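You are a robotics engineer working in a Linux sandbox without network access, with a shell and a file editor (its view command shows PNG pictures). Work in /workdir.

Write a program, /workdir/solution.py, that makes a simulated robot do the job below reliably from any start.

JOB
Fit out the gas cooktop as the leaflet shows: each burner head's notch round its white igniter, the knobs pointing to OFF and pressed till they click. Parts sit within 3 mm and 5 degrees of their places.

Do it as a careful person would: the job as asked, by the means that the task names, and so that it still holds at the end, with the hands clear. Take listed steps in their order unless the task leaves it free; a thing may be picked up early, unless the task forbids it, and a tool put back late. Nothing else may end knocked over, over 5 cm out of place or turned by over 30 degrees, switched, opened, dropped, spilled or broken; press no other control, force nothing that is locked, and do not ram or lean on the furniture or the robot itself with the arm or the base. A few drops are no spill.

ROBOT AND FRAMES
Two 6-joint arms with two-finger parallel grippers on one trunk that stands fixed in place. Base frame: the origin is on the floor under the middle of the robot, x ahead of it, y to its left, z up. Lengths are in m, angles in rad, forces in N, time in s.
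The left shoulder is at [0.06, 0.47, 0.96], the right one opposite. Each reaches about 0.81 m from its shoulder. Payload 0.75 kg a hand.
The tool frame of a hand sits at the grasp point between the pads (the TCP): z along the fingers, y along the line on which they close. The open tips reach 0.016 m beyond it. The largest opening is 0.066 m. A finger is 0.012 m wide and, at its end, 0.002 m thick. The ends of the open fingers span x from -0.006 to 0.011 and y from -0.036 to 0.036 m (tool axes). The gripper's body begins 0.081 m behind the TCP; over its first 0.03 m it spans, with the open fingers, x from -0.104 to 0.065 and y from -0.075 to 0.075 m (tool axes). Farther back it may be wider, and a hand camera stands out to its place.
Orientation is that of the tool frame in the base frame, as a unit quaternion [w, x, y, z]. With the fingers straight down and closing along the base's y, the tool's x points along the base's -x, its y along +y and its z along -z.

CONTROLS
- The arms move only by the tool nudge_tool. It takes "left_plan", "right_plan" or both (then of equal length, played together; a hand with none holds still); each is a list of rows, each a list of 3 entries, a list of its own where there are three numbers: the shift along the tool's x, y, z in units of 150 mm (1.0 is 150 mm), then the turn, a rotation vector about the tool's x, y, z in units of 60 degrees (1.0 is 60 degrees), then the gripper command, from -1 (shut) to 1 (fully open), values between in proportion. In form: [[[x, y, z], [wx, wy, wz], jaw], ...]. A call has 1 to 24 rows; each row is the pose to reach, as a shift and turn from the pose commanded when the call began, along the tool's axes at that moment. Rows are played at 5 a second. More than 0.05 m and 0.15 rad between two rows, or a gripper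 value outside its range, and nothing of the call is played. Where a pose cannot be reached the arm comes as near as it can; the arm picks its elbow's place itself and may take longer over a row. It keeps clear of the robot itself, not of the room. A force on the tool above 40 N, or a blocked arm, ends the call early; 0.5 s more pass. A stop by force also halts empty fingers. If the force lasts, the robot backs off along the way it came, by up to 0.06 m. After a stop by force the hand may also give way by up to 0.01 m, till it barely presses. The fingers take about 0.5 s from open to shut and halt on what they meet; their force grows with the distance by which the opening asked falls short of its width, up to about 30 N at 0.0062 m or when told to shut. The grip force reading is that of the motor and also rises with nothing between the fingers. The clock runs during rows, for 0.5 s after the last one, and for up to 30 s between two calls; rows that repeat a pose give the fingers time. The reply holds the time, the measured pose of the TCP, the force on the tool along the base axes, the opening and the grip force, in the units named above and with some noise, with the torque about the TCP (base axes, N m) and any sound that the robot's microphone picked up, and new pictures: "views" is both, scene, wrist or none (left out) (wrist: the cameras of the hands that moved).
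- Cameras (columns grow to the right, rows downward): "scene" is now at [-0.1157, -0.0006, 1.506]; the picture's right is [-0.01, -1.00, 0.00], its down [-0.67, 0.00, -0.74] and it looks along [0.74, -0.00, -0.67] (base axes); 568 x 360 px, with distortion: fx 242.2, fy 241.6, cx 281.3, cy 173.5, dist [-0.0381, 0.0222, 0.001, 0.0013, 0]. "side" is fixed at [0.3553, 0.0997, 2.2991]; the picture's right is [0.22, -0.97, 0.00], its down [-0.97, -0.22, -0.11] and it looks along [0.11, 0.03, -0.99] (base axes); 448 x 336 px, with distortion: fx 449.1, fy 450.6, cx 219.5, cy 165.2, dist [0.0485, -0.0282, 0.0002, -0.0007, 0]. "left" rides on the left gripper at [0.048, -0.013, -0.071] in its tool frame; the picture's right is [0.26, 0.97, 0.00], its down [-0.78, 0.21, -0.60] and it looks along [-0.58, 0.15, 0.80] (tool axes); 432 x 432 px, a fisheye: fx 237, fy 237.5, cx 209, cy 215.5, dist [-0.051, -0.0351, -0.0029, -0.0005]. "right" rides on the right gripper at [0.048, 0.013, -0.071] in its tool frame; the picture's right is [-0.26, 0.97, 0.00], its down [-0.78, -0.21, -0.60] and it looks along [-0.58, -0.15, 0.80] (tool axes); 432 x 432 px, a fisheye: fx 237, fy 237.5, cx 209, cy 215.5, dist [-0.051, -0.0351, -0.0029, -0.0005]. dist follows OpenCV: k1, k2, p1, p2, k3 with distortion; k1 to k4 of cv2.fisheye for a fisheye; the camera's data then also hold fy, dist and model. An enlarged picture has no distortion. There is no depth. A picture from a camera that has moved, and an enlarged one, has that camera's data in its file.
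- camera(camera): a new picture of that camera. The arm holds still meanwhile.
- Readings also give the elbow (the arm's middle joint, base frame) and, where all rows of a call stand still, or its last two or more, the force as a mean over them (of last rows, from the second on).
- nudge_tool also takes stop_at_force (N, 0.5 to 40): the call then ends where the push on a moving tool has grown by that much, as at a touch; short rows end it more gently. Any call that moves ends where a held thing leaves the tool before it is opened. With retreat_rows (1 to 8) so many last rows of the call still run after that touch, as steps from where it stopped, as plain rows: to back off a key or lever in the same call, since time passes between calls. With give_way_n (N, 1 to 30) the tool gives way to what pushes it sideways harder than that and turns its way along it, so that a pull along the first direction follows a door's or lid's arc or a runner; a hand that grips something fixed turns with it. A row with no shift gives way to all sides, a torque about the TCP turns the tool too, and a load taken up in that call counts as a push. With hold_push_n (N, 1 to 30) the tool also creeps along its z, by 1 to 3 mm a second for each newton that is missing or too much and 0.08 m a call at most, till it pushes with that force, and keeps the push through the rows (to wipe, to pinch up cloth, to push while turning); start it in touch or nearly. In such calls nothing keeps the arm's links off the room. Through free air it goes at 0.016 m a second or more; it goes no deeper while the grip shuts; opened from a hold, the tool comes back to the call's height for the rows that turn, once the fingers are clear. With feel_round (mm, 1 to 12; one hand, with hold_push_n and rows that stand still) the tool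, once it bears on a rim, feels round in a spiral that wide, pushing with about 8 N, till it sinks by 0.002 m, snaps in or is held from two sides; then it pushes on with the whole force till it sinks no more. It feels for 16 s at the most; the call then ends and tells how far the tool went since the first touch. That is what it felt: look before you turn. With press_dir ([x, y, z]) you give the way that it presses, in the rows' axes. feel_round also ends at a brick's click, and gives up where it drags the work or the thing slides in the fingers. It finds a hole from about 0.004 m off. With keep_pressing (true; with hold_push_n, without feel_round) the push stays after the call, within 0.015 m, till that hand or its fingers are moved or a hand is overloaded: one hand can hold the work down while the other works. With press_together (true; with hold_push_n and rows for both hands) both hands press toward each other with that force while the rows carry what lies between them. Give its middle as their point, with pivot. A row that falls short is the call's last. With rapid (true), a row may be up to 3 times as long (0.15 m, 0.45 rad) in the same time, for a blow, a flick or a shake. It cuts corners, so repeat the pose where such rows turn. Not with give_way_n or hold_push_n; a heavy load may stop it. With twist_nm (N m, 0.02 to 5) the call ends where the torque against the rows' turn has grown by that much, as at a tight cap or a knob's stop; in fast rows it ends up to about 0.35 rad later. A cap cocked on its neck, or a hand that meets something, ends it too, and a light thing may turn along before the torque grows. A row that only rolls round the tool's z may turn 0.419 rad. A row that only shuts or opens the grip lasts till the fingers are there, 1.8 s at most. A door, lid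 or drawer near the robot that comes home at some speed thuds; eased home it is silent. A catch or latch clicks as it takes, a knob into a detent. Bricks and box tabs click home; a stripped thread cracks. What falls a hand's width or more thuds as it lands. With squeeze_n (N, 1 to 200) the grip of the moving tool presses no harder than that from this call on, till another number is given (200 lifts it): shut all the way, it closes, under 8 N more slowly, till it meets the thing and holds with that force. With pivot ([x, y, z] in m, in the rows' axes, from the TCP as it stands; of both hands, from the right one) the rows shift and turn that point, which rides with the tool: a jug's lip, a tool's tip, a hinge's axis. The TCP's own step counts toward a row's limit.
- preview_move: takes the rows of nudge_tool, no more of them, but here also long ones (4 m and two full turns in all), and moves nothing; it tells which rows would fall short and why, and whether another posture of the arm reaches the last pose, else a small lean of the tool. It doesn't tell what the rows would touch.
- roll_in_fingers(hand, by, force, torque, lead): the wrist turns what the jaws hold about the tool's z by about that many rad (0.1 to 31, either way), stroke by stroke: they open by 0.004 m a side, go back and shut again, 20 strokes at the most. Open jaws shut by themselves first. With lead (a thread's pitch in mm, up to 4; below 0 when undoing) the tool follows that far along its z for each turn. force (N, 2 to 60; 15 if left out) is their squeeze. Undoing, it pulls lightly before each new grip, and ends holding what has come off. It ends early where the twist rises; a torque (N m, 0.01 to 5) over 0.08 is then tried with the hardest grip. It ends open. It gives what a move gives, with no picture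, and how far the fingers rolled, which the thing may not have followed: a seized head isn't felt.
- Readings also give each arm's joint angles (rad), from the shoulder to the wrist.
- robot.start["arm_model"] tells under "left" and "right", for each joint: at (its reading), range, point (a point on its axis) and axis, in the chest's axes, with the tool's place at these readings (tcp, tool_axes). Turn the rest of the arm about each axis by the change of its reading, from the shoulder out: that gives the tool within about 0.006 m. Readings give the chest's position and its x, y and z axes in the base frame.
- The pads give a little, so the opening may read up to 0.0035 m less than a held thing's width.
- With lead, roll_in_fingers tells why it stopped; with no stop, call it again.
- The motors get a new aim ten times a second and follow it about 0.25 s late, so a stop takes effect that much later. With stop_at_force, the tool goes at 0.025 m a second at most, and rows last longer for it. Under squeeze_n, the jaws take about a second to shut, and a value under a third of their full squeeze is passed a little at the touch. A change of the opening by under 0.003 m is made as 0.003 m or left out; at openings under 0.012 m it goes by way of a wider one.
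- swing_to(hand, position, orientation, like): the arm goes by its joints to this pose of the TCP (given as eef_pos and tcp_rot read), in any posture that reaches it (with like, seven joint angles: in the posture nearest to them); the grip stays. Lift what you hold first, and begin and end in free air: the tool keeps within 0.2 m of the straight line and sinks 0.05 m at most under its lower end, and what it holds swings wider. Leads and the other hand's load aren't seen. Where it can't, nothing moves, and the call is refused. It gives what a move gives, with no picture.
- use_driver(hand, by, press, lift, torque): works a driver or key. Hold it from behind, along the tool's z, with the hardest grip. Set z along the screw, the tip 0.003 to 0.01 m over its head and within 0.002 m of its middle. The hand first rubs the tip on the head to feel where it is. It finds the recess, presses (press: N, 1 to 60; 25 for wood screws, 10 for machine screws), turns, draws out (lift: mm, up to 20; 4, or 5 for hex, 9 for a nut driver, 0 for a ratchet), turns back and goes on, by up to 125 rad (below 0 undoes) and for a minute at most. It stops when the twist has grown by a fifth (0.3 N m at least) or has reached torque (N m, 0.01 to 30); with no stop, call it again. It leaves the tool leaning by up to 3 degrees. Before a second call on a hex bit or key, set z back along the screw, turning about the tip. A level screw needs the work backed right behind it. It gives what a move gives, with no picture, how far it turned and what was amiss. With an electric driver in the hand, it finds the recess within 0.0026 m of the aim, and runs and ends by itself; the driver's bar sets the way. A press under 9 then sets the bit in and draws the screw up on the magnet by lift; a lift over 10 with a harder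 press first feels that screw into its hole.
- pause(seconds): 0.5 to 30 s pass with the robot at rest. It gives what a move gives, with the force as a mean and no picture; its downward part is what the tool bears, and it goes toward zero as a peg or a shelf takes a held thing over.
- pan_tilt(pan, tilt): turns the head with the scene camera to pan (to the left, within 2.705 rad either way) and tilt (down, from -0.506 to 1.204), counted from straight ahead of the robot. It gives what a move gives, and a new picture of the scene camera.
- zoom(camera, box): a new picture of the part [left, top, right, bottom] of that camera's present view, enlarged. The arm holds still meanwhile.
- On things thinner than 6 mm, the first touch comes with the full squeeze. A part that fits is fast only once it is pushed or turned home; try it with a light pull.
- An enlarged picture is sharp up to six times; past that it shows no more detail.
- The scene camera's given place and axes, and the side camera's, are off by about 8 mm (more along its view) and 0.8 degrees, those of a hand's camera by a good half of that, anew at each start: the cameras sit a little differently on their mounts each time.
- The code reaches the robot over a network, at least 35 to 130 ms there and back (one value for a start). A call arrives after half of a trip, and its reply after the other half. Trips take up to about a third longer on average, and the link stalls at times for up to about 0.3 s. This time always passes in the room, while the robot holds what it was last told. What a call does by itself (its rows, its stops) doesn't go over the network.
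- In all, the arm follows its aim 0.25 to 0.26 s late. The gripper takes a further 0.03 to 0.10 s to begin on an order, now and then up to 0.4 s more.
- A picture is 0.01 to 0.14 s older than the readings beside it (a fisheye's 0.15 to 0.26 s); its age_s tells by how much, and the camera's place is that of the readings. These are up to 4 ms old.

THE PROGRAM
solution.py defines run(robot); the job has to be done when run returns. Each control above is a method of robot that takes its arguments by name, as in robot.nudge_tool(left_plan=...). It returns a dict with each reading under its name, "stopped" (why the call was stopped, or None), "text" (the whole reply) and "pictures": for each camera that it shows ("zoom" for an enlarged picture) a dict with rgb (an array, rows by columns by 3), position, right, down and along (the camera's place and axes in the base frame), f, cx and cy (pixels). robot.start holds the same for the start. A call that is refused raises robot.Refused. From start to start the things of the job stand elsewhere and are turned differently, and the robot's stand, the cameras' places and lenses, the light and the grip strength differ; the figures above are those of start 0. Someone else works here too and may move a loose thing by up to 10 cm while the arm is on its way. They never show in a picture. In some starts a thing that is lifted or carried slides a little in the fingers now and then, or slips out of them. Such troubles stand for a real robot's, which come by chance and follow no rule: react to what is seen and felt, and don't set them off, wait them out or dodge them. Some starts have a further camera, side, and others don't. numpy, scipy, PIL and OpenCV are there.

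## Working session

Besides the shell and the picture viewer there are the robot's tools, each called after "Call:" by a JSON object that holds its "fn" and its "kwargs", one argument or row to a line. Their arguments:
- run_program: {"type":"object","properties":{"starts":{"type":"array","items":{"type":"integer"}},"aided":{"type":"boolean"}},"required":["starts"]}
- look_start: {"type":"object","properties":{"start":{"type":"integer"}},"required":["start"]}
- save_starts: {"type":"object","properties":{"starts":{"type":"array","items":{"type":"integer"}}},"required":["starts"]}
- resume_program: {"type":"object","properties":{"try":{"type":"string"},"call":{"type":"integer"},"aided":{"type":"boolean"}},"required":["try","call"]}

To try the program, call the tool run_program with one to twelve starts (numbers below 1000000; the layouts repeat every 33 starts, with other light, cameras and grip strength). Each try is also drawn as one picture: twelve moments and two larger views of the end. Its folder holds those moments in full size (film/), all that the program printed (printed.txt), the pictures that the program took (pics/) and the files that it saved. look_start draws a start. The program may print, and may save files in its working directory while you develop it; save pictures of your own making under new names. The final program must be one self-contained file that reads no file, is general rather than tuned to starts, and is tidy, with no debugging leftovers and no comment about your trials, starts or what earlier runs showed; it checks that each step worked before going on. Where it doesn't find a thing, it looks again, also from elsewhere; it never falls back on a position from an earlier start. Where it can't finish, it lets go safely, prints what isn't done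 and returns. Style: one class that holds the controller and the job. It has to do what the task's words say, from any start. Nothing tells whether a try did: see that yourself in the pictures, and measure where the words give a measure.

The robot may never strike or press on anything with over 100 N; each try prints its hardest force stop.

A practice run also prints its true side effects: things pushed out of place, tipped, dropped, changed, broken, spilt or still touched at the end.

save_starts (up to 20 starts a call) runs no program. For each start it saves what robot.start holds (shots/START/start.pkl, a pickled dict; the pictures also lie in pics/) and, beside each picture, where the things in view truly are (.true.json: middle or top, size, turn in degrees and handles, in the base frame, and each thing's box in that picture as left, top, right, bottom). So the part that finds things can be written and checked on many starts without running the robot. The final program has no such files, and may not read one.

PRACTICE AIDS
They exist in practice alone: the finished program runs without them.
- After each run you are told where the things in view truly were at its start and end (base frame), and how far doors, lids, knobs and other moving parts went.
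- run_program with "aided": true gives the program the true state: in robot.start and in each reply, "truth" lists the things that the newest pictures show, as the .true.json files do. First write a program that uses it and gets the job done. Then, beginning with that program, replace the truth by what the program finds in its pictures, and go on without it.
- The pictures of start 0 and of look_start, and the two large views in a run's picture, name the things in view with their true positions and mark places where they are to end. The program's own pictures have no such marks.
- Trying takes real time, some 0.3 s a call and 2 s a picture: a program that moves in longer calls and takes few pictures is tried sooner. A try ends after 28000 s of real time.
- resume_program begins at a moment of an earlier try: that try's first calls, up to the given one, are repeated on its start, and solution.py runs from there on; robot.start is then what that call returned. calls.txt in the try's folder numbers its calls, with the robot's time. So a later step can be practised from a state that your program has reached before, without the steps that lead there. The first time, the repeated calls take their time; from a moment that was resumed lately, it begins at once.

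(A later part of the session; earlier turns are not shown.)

```bash
cd /workdir; cat src/a_geom.py src/b_vision.py src/c_parts.py
```

```text
"""Fits out a two-burner gas cooktop: drip rings, heads, caps, grates, bezels, knobs."""
from types import SimpleNamespace as Record

import cv2
import numpy as np
from scipy.optimize import least_squares
from scipy.spatial.transform import Rotation

MM = 1e-3
DEG = np.pi / 180
HANDS = ('left', 'right')


# ---------------------------------------------------------------- poses (4 x 4, also in stacks)

def shift(x=0.0, y=0.0, z=0.0):
    x, y, z = np.broadcast_arrays(x, y, z)
    T = np.tile(np.eye(4), x.shape + (1, 1))
    T[..., 0, 3], T[..., 1, 3], T[..., 2, 3] = x, y, z
    return T


def turn(axis, angle):
    i, j = {'x': (1, 2), 'y': (2, 0), 'z': (0, 1)}[axis]
    T = np.tile(np.eye(4), np.shape(angle) + (1, 1))
    T[..., i, i] = T[..., j, j] = np.cos(angle)
    T[..., j, i] = np.sin(angle)
    T[..., i, j] = -np.sin(angle)
    return T


def flat(x, y, z, yaw):
    return shift(x, y, z) @ turn('z', yaw)


def twist(v):
    """Pose from a shift and a rotation vector."""
    T = shift(*v[:3])
    T[:3, :3] = Rotation.from_rotvec(v[3:]).as_matrix()
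    return T


def untwist(T):
    return np.r_[T[:3, 3], Rotation.from_matrix(T[:3, :3]).as_rotvec()]


def gap(A, B):
    """Shift and rotation vector, in the base axes, that lead from pose B to pose A."""
    return np.r_[A[:3, 3] - B[:3, 3], Rotation.from_matrix(A[:3, :3] @ B[:3, :3].T).as_rotvec()]


def nudged(T, v):
    """T moved by a shift and turned in place by a rotation vector, both in the base axes."""
    out = twist(np.r_[0, 0, 0, v[3:]]) @ T
    out[:3, 3] = T[:3, 3] + v[:3]
    return out


def apply(T, points):
    return points @ np.swapaxes(T[..., :3, :3], -1, -2) + T[..., None, :3, 3]


def yaw_of(T):
    return np.arctan2(T[..., 1, 0] - T[..., 0, 1], T[..., 0, 0] + T[..., 1, 1])


def tilt_of(T):
    return np.arccos(np.clip(T[2, 2], -1, 1))


def wrap(angle, period=2 * np.pi):
    return (angle + period / 2) % period - period / 2


def grid(*axes):
    return np.stack(np.meshgrid(*axes, indexing='ij'), -1).reshape(-1, len(axes))


def span(half, step):
    return np.arange(-half, half + step / 2, step)


inv = np.linalg.inv
norm = np.linalg.norm
DOWN = np.diag([-1.0, 1.0, -1.0, 1.0])


def aim(azimuth, lean, roll=0.0):
    """Tool orientation: fingers down, their tips swung by lean toward the azimuth."""
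    return turn('z', azimuth) @ turn('y', -np.asarray(lean)) @ DOWN @ turn('z', roll)


# ---------------------------------------------------------------- the arm

SHOULDER = {'left': np.array([0.06, 0.47, 0.96]), 'right': np.array([0.06, -0.47, 0.96])}
UPPER_ARM, FOREARM, HAND, CRANK = 0.3058, 0.3000, 0.1997, 0.1961
FLANGE = turn('y', -np.pi / 2) @ DOWN
JOINT_LOW = np.array([-1.7, -1.5, 0.42, -2.2, 0.28, -2.95])
JOINT_HIGH = np.array([1.7, 1.18, 2.85, 2.2, 2.1, 2.95])
JOINT_STOPS = np.array([-3.0, -1.8, 0.25, -3.0, 0.0, -3.04]), np.array([3.0, 1.215, 3.09, 3.0, 2.19, 3.04])
MAX_OPENING = 0.066
MAX_STRAIN = 0.97


def forward(hand, q):
    q = np.moveaxis(q, -1, 0)
    elbow = shift(*SHOULDER[hand]) @ turn('z', q[0]) @ turn('y', q[1] + CRANK - np.pi / 2) @ shift(UPPER_ARM)
    wrist = elbow @ turn('y', q[2] - CRANK) @ shift(FOREARM)
    return wrist @ turn('x', q[3]) @ turn('y', q[4]) @ turn('x', q[5]) @ FLANGE @ shift(z=HAND)


def inverse(hand, T):
    """Joint angles, elbow up; out of reach, the elbow's angle comes out below its limit."""
    w = T[..., :3, 3] - HAND * T[..., :3, 2] - SHOULDER[hand]
    azimuth, out = np.arctan2(w[..., 1], w[..., 0]), np.hypot(w[..., 0], w[..., 1])
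    cos = (out ** 2 + w[..., 2] ** 2 - UPPER_ARM ** 2 - FOREARM ** 2) / (2 * UPPER_ARM * FOREARM)
    bend = np.arccos(np.clip(cos, -1, 1))
    rise = np.arctan2(w[..., 2], out) + np.arctan2(FOREARM * np.sin(bend), UPPER_ARM + FOREARM * np.cos(bend))
    M = turn('y', rise - bend) @ turn('z', -azimuth) @ T @ FLANGE.T
    return np.stack([azimuth, np.pi / 2 - CRANK - rise, bend + CRANK, np.arctan2(M[..., 1, 0], -M[..., 2, 0]),
                     np.arccos(np.clip(M[..., 0, 0], -1, 1)), np.arctan2(M[..., 0, 1], M[..., 0, 2])], -1)


def joint_room(q):
    """Angle by which the tightest joint stays inside its limits."""
    return np.minimum(q - JOINT_LOW, JOINT_HIGH - q).min(-1)


def within_reach(hand, T):
    """The poses, drawn toward the shoulder as far as needed to leave the elbow a little bent."""
    w = T[..., :3, 3] - HAND * T[..., :3, 2] - SHOULDER[hand]
    out = np.hypot(w[..., 0], w[..., 1])
    share = np.minimum(np.sqrt(0.603 ** 2 - w[..., 2] ** 2) / out - 1, 0)
    return shift(w[..., 0] * share, w[..., 1] * share) @ T


def joint_lag(q, load):
    """Angles by which the joints sag under the arm's weight and a load (kg), and by which friction makes them trail."""
    upper, fore = UPPER_ARM * np.sin(q[1] + CRANK), FOREARM * np.sin(q[1] + q[2])
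    wrist = turn('y', q[1] + q[2] - np.pi / 2) @ turn('x', q[3])
    fingers = (wrist @ turn('y', q[4]))[:3, 0]
    out, weight = HAND * fingers[0], np.cross(fingers, [0, 0, -1])
    sag = np.array([0, 0.42 + 3.44 * upper + 0.28 * fore + 0.17 * out, -0.26 + 3.04 * fore + 0.51 * out,
                    0.33 * weight @ wrist[:3, 0], 0.44 * weight @ wrist[:3, 1] - 0.04, 0])
    reach = upper + fore + out
    sag += load * np.array([0, 2.9 * reach, 1.6 * (fore + out), 1.6 * weight @ wrist[:3, 0], 1.6 * weight @ wrist[:3, 1], 0])
    friction = [max(0.48 - 0.47 * reach, 0.2), 1.55 * reach - 0.04, 0.25 + 0.55 * (fore + out), 0.19, 0.16, 0.25]
    return sag * DEG, np.array(friction) * DEG


def azimuth_of(hand, point):
    return np.arctan2(point[..., 1] - SHOULDER[hand][1], point[..., 0] - SHOULDER[hand][0])


def distance_of(hand, point):
    return norm(point[..., :2] - SHOULDER[hand][:2], axis=-1)


def toward_shoulder(hand, point):
    return np.r_[SHOULDER[hand][:2] - point[:2], 0] / distance_of(hand, point)


def shoulder_strain(hand, tools, loads, weight):
    """Share of its strength that the shoulder needs to lift the tool and a weight (kg) at these poses."""
    q = inverse(hand, tools)
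    return (1.34 * UPPER_ARM * np.sin(q[..., 1] + CRANK) + 0.725 * FOREARM * np.sin(q[..., 1] + q[..., 2])
            + 0.259 * distance_of(hand, tools[..., :3, 3]) + 0.72 * weight * distance_of(hand, loads[..., :3, 3]))


# ---------------------------------------------------------------- shapes
# A solid is an upright tube or box. An edge sample is a point, a tangent and the way it shows: always, or only
# where it is the outline, of something black or of something glossy.

CREASE, BLACK, GLOSSY = 0, 1, 2


def tube(inner, outer, low, high, x=0.0, y=0.0):
    return np.r_[0, np.array([x, y, inner, outer, low, high]) * MM]


def box(half_x, half_y, low, high, x=0.0, y=0.0):
    return np.r_[1, np.array([x, y, half_x, half_y, low, high]) * MM]


def circle(radius, z, x=0.0, y=0.0, count=48, skip=0.0, shows=CREASE):
    a = skip + (np.arange(count) + 0.5) * (2 * np.pi - 2 * skip) / count
    points = np.c_[x + radius * np.cos(a), y + radius * np.sin(a), np.full(count, z)] * MM
    return np.c_[points, -np.sin(a), np.cos(a), np.zeros(count), np.full(count, shows)]


def line(start, end, count, shows=CREASE):
    start, end = np.array(start) * MM, np.array(end) * MM
    points = start + (end - start) * (np.arange(count)[:, None] + 0.5) / count
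    return np.c_[points, np.tile(np.r_[(end - start) / norm(end - start), shows], (count, 1))]


def black_edges(solid, count):
    """Rims of a black tube, or the long edges of a black box."""
    x, y, a, b, low, high = solid[1:] / MM
    if not solid[0]:
        return np.vstack([circle(r, z, x, y, count, shows=BLACK) for r in (a, b) if r for z in (low, high)])
    along, across = (np.array([a, 0, 0]), np.array([0, b, 0]))[::1 if a > b else -1]
    middles = [np.array([x, y, z]) + side * across for side in (-1, 1) for z in (low, high)]
    return np.vstack([line(m - along, m + along, count, BLACK) for m in middles])


def flanks(radius, low, high, x=0.0, y=0.0, count=24, shows=BLACK):
    """Upright lines all round a cylinder, of which a view keeps those on its outline."""
    feet = circle(radius, low, x, y, count)[:, :3] / MM
    return np.vstack([line(foot, foot + [0, 0, high - low], 4, shows) for foot in feet])


def first_hit(solids, origin, rays):
    """Multiple of each ray at which it first meets one of the solids."""
    rays = np.where(np.abs(rays) < 1e-9, 1e-9, rays)
    square = rays[:, 0] ** 2 + rays[:, 1] ** 2

    def slab(axis, low, high):
        a, b = (low - origin[axis]) / rays[:, axis], (high - origin[axis]) / rays[:, axis]
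        return np.minimum(a, b), np.maximum(a, b)

    def cylinder(x, y, radius):
        middle = ((x - origin[0]) * rays[:, 0] + (y - origin[1]) * rays[:, 1]) / square
        half = middle ** 2 - ((origin[0] - x) ** 2 + (origin[1] - y) ** 2 - radius ** 2) / square
        root = np.sqrt(np.maximum(half, 0))
        return np.where(half > 0, middle - root, np.inf), np.where(half > 0, middle + root, -np.inf)

    nearest = np.full(len(rays), np.inf)
    for is_box, x, y, a, b, low, high in solids:
        enter, leave = slab(2, low, high)
        for lo, hi in [slab(0, x - a, x + a), slab(1, y - b, y + b)] if is_box else [cylinder(x, y, b)]:
            enter, leave = np.maximum(enter, lo), np.minimum(leave, hi)
        if a and not is_box:
            lo, hi = cylinder(x, y, a)
            enter = np.where((enter > lo) & (enter < hi), hi, enter)
        nearest = np.where((enter < leave) & (enter > 0), np.minimum(nearest, enter), nearest)
    return nearest


# ---------------------------------------------------------------- pictures

def camera_pose(picture):
    u, _, v = np.linalg.svd(np.array([picture['right'], picture['down'], picture['along']]).T)
    T = shift(*picture['position'])
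    T[:3, :3] = u @ v
    return T


def make_view(picture, pose):
    rgb = np.asarray(picture['rgb'], np.float32)
    view = Record(pose=pose, focal=np.array([picture['f'], picture.get('fy', picture['f'])]),
                  centre=np.array([picture['cx'], picture['cy']]),
                  fisheye=picture['dist'] if picture.get('model') == 'fisheye' else None,
                  image=cv2.GaussianBlur(rgb, (0, 0), 0.6), valid=np.zeros(rgb.shape[:2], np.uint8))
    view.log = np.log(cv2.GaussianBlur(rgb, (0, 0), 0.9) + 25)
    view.valid[4:-4, 4:-4] = 1
    if view.fisheye is not None:
        rows, columns = np.indices(view.valid.shape)
        view.valid[np.hypot(columns - view.centre[0], rows - view.centre[1]) > 0.92 * view.focal[0]] = 0
    return view


def project(view, points):
    X = (points - view.pose[:3, 3]) @ view.pose[:3, :3]
    if view.fisheye is None:
        return X[..., :2] / np.maximum(X[..., 2:], 1e-3) * view.focal + view.centre
    radius = np.maximum(norm(X[..., :2], axis=-1, keepdims=True), 1e-9)
    angle = np.arctan2(radius, X[..., 2:])
    bent = angle * np.polyval(np.r_[view.fisheye[::-1], 1], np.minimum(angle, 1.2) ** 2)
    return X[..., :2] / radius * bent * view.focal + view.centre


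def sample(image, pixels):
    """Nearest pixels of an image; places outside it take its border."""
    columns = np.clip(pixels[..., 0] + 0.5, 0, image.shape[1] - 1).astype(np.int32)
    rows = np.clip(pixels[..., 1] + 0.5, 0, image.shape[0] - 1).astype(np.int32)
    return image[rows, columns]


def image_normals(view, points, tangents):
    pixels = project(view, points)
    along = project(view, points + 1e-4 * tangents) - pixels
    return pixels, along[:, ::-1] * [-1, 1] / np.maximum(norm(along, axis=1, keepdims=True), 1e-9)


def visible_edges(view, shape, T, others=(), edges=None):
    """Edge samples of a shape at pose T that the view can show, each with the sign of the brightness step
    along its normal (0 if unknown). Others are pairs of solids and pose that may stand in the way."""
    edges = shape.edges if edges is None else edges
    points, tangents = apply(T, edges[:, :3]), edges[:, 3:6] @ T[:3, :3].T
    pixels, normals = image_normals(view, points, tangents)
    keep = sample(view.valid, pixels) > 0
    edges, points, tangents, pixels, normals = (a[keep] for a in (edges, points, tangents, pixels, normals))
    eye = view.pose[:3, 3]
    side = np.cross(points - eye, tangents)
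    side /= np.maximum(norm(side, axis=1, keepdims=True), 1e-12)
    gain = ((project(view, points + 1e-4 * side) - pixels) * normals).sum(1, keepdims=True) / 1e-4
    side /= np.where(np.abs(gain) < 1e-6, 1e-6, gain)

    def hits(solids, pose, offsets):
        rays = np.vstack([points - eye + k * side for k in offsets]) @ pose[:3, :3]
        return first_hit(solids, (eye - pose[:3, 3]) @ pose[:3, :3], rays).reshape(len(offsets), -1)

    keep = hits(shape.solids, T, (-0.2, 0.2)).max(0) > 0.995
    for solids, pose in others:
        keep &= hits(solids, pose, (-2.0, 2.0)).min(0) > 0.985
    far_back, back, front, far_front = hits(shape.outlined, T, (-1.5, -0.1, 0.1, 1.5)) < 3
    keep &= (edges[:, 6] == CREASE) | ((back != front) & (back == far_back) & (front == far_front))
    return np.c_[edges[:, :6], np.where(edges[:, 6] == BLACK, np.where(back, 1, -1), 0)][keep]


def find_steps(view, pixels, normals, signs, reach):
    """Offset along each normal to the brightness or colour step nearby, and the trust in it."""
    offsets = np.arange(-reach - 1.5, reach + 1.51, 0.5)
    grid = (pixels[:, None] + normals[:, None] * offsets[:, None]).astype(np.float32)
    values = cv2.remap(view.image, grid[..., 0], grid[..., 1], cv2.INTER_CUBIC, borderMode=cv2.BORDER_REPLICATE)
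    slope = (values[:, 4:] - values[:, :-4]) / 2
    size = np.where(signs[:, None] * slope.sum(2) < 0, 0, norm(slope, axis=2) / np.sqrt(3))
    before, here, after = size[:, :-2], size[:, 1:-1], size[:, 2:]
    offsets = offsets[3:-3]
    peaks = np.where((here >= before) & (here > after), here, 0)
    best = np.arange(len(pixels)), np.argmax(np.sqrt(peaks) * np.exp(-0.6 * (offsets / reach) ** 2), axis=1)
    bulge = np.minimum(before[best] - 2 * here[best] + after[best], -1e-6)
    fine = 0.5 * np.clip(0.5 * (before[best] - after[best]) / bulge, -1, 1)
    return offsets[best[1]] + fine, np.clip(peaks[best] / 4 - 1, 0, 1)


def track(view, choose_edges, start, prior, spread, reaches=(6, 4, 3, 2, 2), axes=np.eye(3)):
    """Pose at which a shape's edges lie on the picture's. Spread is the prior's uncertainty, along and about the
    axes (rows, in the shape's frame). Support is the share of edge samples found within a pixel."""
    T, fit = start, Record(pose=start, support=0.0, count=0, weight=np.zeros((6, 6)))
    stiffness = np.kron(np.eye(2), axes).T @ np.diag(1 / np.square(spread)) @ np.kron(np.eye(2), axes)
    for index, reach in enumerate(reaches):
        if index % 2 == 0:
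            edges = choose_edges(T)
        if len(edges) < 8:
            return fit
        pixels, normals = image_normals(view, apply(T, edges[:, :3]), edges[:, 3:6] @ T[:3, :3].T)
        offsets, trust = find_steps(view, pixels, normals, edges[:, 6], reach)
        J = np.stack([((project(view, apply(T @ twist(1e-5 * e), edges[:, :3])) - pixels) * normals).sum(1) / 1e-5
                      for e in np.eye(6)], 1)
        drift, change = untwist(inv(prior) @ T), np.zeros(6)
        for scale in np.array([0.6, 0.4, 0.25, 0.25]) * reach:
            w = trust / (1 + ((offsets - J @ change) / scale) ** 2) ** 2
            w *= 4 / max(1.0, w.sum() / 40)
            weight = J.T @ (J * w[:, None])
            change = np.linalg.solve(weight + stiffness, J.T @ (w * offsets) - stiffness @ drift)
        T = T @ twist(change)
        found = (np.abs(offsets - J @ change) < 1.0) * trust
        fit = Record(pose=T, support=found.mean(), count=found.sum(), weight=weight)
    return fit


def sweep(view, edges, poses, half_width, enough=0.7):
    """Mean contrast across the edges, for each of many poses of their shape."""
    edges = edges[np.abs(edges[:, 5]) < 0.5]
    if len(edges) < 4:
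        return np.zeros(len(poses))
    edges = edges[np.linspace(0, len(edges) - 1, min(len(edges), 90)).astype(int)]
    across = np.c_[edges[:, 4], -edges[:, 3], np.zeros(len(edges))] * half_width
    scores = []
    for chunk in np.array_split(poses, len(poses) // 2000 + 1):
        a, b = (project(view, apply(chunk, edges[:, :3] + k * across)) for k in (-1, 1))
        step = sample(view.log, b) - sample(view.log, a)
        contrast = np.where(edges[:, 6] == 0, norm(step, axis=2), step.sum(2) * edges[:, 6] / np.sqrt(3))
        scores.append((np.clip(contrast / enough, -1, 1) * sample(view.valid, a)).mean(1))
    return np.concatenate(scores)


# ---------------------------------------------------------------- the things, in mm
# The cooktop's origin is the middle of its plate; x points away from the knobs, y toward the large burner.
# A part's origin is the middle of its foot; x points along a head's notch and a knob's white line.

TABLE = 0.74
PLATE = 46
BURNERS = {'large': (28, 118), 'small': (28, -118)}
STEMS = ((-99.8, 45), (-99.8, -45))
LEG = 77.9
CORNERS = [(1, 1), (-1, 1), (-1, -1), (1, -1)]


def cooktop_shape():
    sockets = [tube(5.8, 9.2, 0, 3.9, x + a * LEG, y + b * LEG) for x, y in BURNERS.values() for a, b in CORNERS]
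    black = sockets + [tube(0, 10.9, 0, 4.3, x, y) for x, y in STEMS]
    solids = black + [box(134.8, 229.6, -PLATE, -1.4), box(131, 226, -1.4, 0)] + [tube(0, 3, 0, 21.5, x, y) for x, y in STEMS]
    edges = [black_edges(solid, 20) for solid in black]
    rim = [(134.8 * a, 229.6 * b, -1.4) for a, b in CORNERS]
    edges += [line(rim[i - 1], rim[i], 16) for i in range(4)]
    for (x, y), radius in zip(BURNERS.values(), (29.5, 24.5)):
        solids += [tube(0, 34, 0, 4, x, y), tube(11.7, radius, 0, 15.5, x, y), tube(0, 2, 0, 28.5, x + 5 - radius, y)]
    return Record(name='cooktop', solids=solids, outlined=black, edges=np.vstack(edges))


def underside(solids):
    """Points all over the lower faces of the solids, with some room under those that bear nothing."""
    points = []
    for is_box, x, y, a, b, low, _ in solids / np.r_[1, np.full(6, MM)]:
        low = max(low - 4, 0)
        if is_box:
            points += [(x + i, y + j, low) for i, j in grid(span(a, min(a, 8)), span(b, min(b, 8)))]
        else:
            points += [p for r in np.linspace(b, a, int((b - a) / 8) + 1) for p in circle(r, low, x, y, 4 + int(r))[:, :3] / MM]
    return np.array(points) * MM


def part_shape(name, solids, edges, face, holds, **more):
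    """Face: points on its top. Mark: the edges that tell its turn. Period: the turn after which it is the same,
    0 if round. Pegs: the points that have to meet their holes. Depth: how far they sink in. Clear: the height
    at which it passes over its place. Reach: how far from the shoulder that place may be."""
    shape = Record(name=name, solids=solids, outlined=solids, face=face[:, :3], mark=None, period=0.0, brass=False,
                   pegs=np.zeros((1, 3)), radius=max(np.hypot(s[1], s[2]) + s[4] for s in solids),
                   height=max(s[6] for s in solids), holds=np.array([h[0] for h in holds]),
                   effort=np.array([h[1] for h in holds]), sole=underside(solids), weight=0.0, reach=1.0)
    vars(shape).update(more)
    shape.plain = np.vstack(edges)
    shape.edges = shape.plain if shape.mark is None else np.vstack([shape.plain, shape.mark])
    return shape


def pinch(point, orientation):
    """Tool pose that has the point between the pads, 5 mm from the tips."""
    return shift(*np.array(point) * MM) @ orientation @ shift(-0.003, 0, -0.011)


def disc_holds(lowest, avoid=()):
    """Holds across the diameter, with the tips no lower than that, each with a cost."""
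    holds = []
    for azimuth in np.arange(0, 360, 15):
        if any(abs(wrap(azimuth + 90 - angle, 180)) < 25 for angle in avoid):
            continue
        for lean in np.array([-18, -9, 0, 9, 17, 24, 30, 35, 40, 45, 49]) * DEG:
            z = lowest + 5 * (np.cos(lean) + abs(np.sin(lean)))
            holds.append((pinch((0, 0, z), aim(azimuth * DEG, lean)), 6 * lean ** 2 + 3 * max(0, -lean)))
    return holds


def ring_shape():
    solids = [tube(34.7, 56, 1.3, 3), tube(56.5, 59, 4, 8), tube(59, 61.5, 8, 12.6), tube(61.2, 64.2, 12.6, 14.2)]
    edges = [circle(64.2, z, count=64, shows=GLOSSY) for z in (12.6, 14.2)] + [circle(61.2, 14.2), circle(55.7, 3)]
    edges += [circle(34.7, z, shows=GLOSSY) for z in (1.3, 3)]
    holds = [(turn('z', azimuth * DEG) @ pinch((-60.3, 0, 10), aim(0, 27 * DEG, roll * DEG)), 0.0)
             for azimuth in np.arange(0, 360, 15) for roll in (-90, 90)]
    return part_shape('drip ring', solids, edges, circle(46, 3.5, count=12), holds, width=0.003, opening=0.022,
                      squeeze=30, depth=0.005, clear=0.028, reach=0.745)


def head_shape(size, radius):
    solids = [tube(14.4, radius, 17.3, 23.6), tube(0, radius, 10, 17.3), tube(0, 11, 0, 10)]
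    edges = [circle(radius, 23.6), circle(14.4, 24), circle(14.4, 17.3), circle(7.8, 17.3, count=32),
             circle(radius, 17), circle(radius, 10, shows=GLOSSY)]
    notch = [(radius - 0.5, 4.1, 24), (radius - 8.2, 4.1, 24), (radius - 8.2, -4.1, 24), (radius - 0.5, -4.1, 24)]
    return part_shape(size + ' burner head', solids, edges, circle(19, 24, count=12), disc_holds(12.5, [0]),
                      mark=np.vstack([line(a, b, 6) for a, b in zip(notch, notch[1:])]), period=2 * np.pi, brass=True,
                      pegs=np.array([(0, 0, 0), (radius - 5, 0, 10)]) * MM, width=2 * radius * MM,
                      opening=MAX_OPENING, squeeze=20, depth=0.0096, clear=0.013, reach=0.71)


def cap_shape(size, radius):
    solids = [tube(0, radius, 5.8, 12.6), tube(0, 13.5, 0, 5.8)]
    edges = [circle(radius, 5.8, count=64, shows=GLOSSY), circle(radius, 12.6, count=64)]
    return part_shape(size + ' burner cap', solids, edges, circle(radius - 6, 12, count=12), disc_holds(4.5),
                      width=2 * radius * MM, opening=MAX_OPENING, squeeze=14, depth=0.006, clear=0.007, height=0.014)


def grate_shape():
    frame = [box(82.2, 3.85, 37.4, 45.5, 0, side * LEG) for side in (1, -1)]
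    frame += [box(3.85, 82.2, 37.4, 45.5, side * LEG, 0) for side in (1, -1)]
    prongs = [box(29.5, 3.07, 42.1, 51, side * 52.1, 0) for side in (1, -1)]
    prongs += [box(3.07, 29.5, 42.1, 51, 0, side * 52.1) for side in (1, -1)]
    legs = [tube(0, 4.17, 0, 37.4, a * LEG, b * LEG) for a, b in CORNERS]
    edges = [black_edges(bar, 14) for bar in frame] + [black_edges(bar, 8) for bar in prongs]
    edges += [black_edges(leg, 8) for leg in legs] + [flanks(4.17, 0, 37.4, a * LEG, b * LEG) for a, b in CORNERS]
    face = np.array([(a * x, b * y, 44) for a, b in CORNERS for x, y in ((LEG, 40), (40, LEG), (50, 0), (0, 50))])
    holds = [(turn('z', quarter * np.pi / 2) @ pinch((-29, 0, 46), aim(0, lean * DEG)), 6 * (lean * DEG) ** 2)
             for quarter in range(4) for lean in (0, 9, 17, 24, 30, 35, 40, 45, 50)]
    return part_shape('grate', frame + prongs + legs, edges, face * MM, holds, period=np.pi / 2, radius=0.116,
                      pegs=np.array([(a * LEG, b * LEG, 0) for a, b in CORNERS]) * MM, width=0.006, opening=0.026,
                      squeeze=200, depth=0.0035, clear=0.004, weight=0.5, reach=0.66)


def handle_shape(holds, width, opening):
    """Holds by which something is drawn along without being lifted."""
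    return Record(holds=np.array([h[0] for h in holds]), effort=np.array([h[1] for h in holds]), width=width,
                  opening=opening, clear=0.0, weight=0.0)


def bezel_shape():
    edges = [circle(23, 7.8), circle(11.3, 8), circle(11.3, 0.2, count=16, shows=GLOSSY)]
    return part_shape('bezel', [tube(11.3, 23, 0.2, 7.8)], edges, circle(17, 8, count=12), disc_holds(1.2),
                      width=0.046, opening=0.062, squeeze=14, depth=0.005, clear=0.030)


def knob_shape():
    edges = [circle(16.9, 23.4, shows=GLOSSY), circle(18, 0, shows=GLOSSY)]
    stripe = [(15, 1.75, 24.5), (1.7, 1.75, 24.5), (1.7, -1.75, 24.5), (15, -1.75, 24.5)]
    mark = np.vstack([line(a, b, count) for a, b, count in zip(stripe, stripe[1:], (10, 2, 10))])
    return part_shape('knob', [tube(0, 16.9, 0, 23.4), tube(0, 18, 0, 1)], edges, circle(10, 24, count=12),
                      disc_holds(9, [0]), mark=mark, period=2 * np.pi, width=0.035, opening=0.052, squeeze=200,
                      depth=0.02, clear=0.022, height=0.025)


COOKTOP, RING, GRATE, BEZEL, KNOB = cooktop_shape(), ring_shape(), grate_shape(), bezel_shape(), knob_shape()
HEADS = {'large': head_shape('large', 29.7), 'small': head_shape('small', 24.7)}
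CAPS = {'large': cap_shape('large', 30), 'small': cap_shape('small', 25)}
STEM_HANDLE, BURNER_HANDLE = handle_shape(disc_holds(6), 0.006, 0.026), handle_shape(disc_holds(6), 0.049, MAX_OPENING)
FRAME_HANDLE = handle_shape([(turn('z', quarter * np.pi / 2) @ pinch((-42, side * LEG, 42), aim(0, lean * DEG)), lean / 20)
                             for quarter in range(4) for side in (1, -1) for lean in (17, 30, 40, 47)], 0.008, 0.026)
LEAFLET = [box(60, 250, -PLATE, top, front + 60, 15) for front, top in ((165, 5), (190, 60), (220, 130), (255, 220))]

# The leaflet's steps: the part, and its place as x, y, z and turn on the cooktop.
STEPS = ([(RING, (*BURNERS[size], 0, 0)) for size in BURNERS]
         + [(HEADS[size], (*BURNERS[size], 6, 180)) for size in BURNERS]
         + [(CAPS[size], (*BURNERS[size], 24, 0)) for size in BURNERS]
         + [(GRATE, (*BURNERS[size], 0, 0)) for size in BURNERS]
         + [(BEZEL, (*stem, 0, 0)) for stem in STEMS] + [(KNOB, (*stem, 8, 0)) for stem in STEMS])

# A finger, from the line on which the tips meet: its pointed end and its root, as convex hulls.
FINGER = [np.array([(8, 0, 16), (-2, 0, 16), (8, 1.6, 16), (-2, 1.6, 16), (17, 21.5, -28), (-25, 6, -50),
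                    (10, 3, -35), (-20, 30, -50)]) * MM,
          np.array([(16, 3, -30), (16, 32, -30), (22, 3, -40), (22, 32, -40), (20, 3, -60), (20, 45, -60),
                    (-35, 6, -66), (-35, 45, -66)]) * MM]


def finger_tips(opening):
    return np.array([(0.003, side * opening / 2, 0.016) for side in (1, -1)])


def finger_points(opening):
    """Points all through the hulls of both fingers, in the tool frame."""
    share = np.linspace(0, 1, 6)[:, None, None, None]
    filled = [(hull[:, None] * share + hull * (1 - share)).reshape(-1, 3) for hull in FINGER]
    return [(points + [0, opening / 2, 0]) * [1, side, 1] for points in filled for side in (1, -1)]


def finger_edges(opening):
    edges = []
    for side in (1, -1):
        y = opening / 2 / MM - 0.1
        back, tip, far = (8, side * (y + 1.6), 15.8), (8, side * y, 15.8), (-1.9, side * y, 15.8)
        outline = np.vstack([line((15.1, side * (y + 17.6), -20), back, 20), line(tip, far, 12),
                             line(far, (-21.6, side * (y + 5.5), -40), 20)])
        outline[:, 6] = side
        edges.append(outline)
    return np.vstack(edges)


def hand_points(opening):
    """Points on the outside of the fingers, and on the gripper's body with its camera."""
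    fingers = [(x, side * (opening / 2 / MM + y), z) for side in (1, -1)
               for z, xs, ys in ((16, (-2, 3, 8), (0, 1.6)), (6, (-5, 10), (0, 6)), (-10, (-11, 13), (2, 13)),
                                 (-30, (-18, 18), (4, 30)), (-60, (-28, 22), (4, 45))) for x in xs for y in ys]
    body = [(x, y, z) for x in (-104, -60, -20, 20) for y in (-75, -40, 0, 40, 75) for z in (-81, -111)
            if x > -100 or abs(y) < 50]
    body += [(x, y, z) for x, z in ((40, -64), (66, -78)) for y in (-30, -10, 10, 30)]
    return np.array(fingers) * MM, np.array(body) * MM
```

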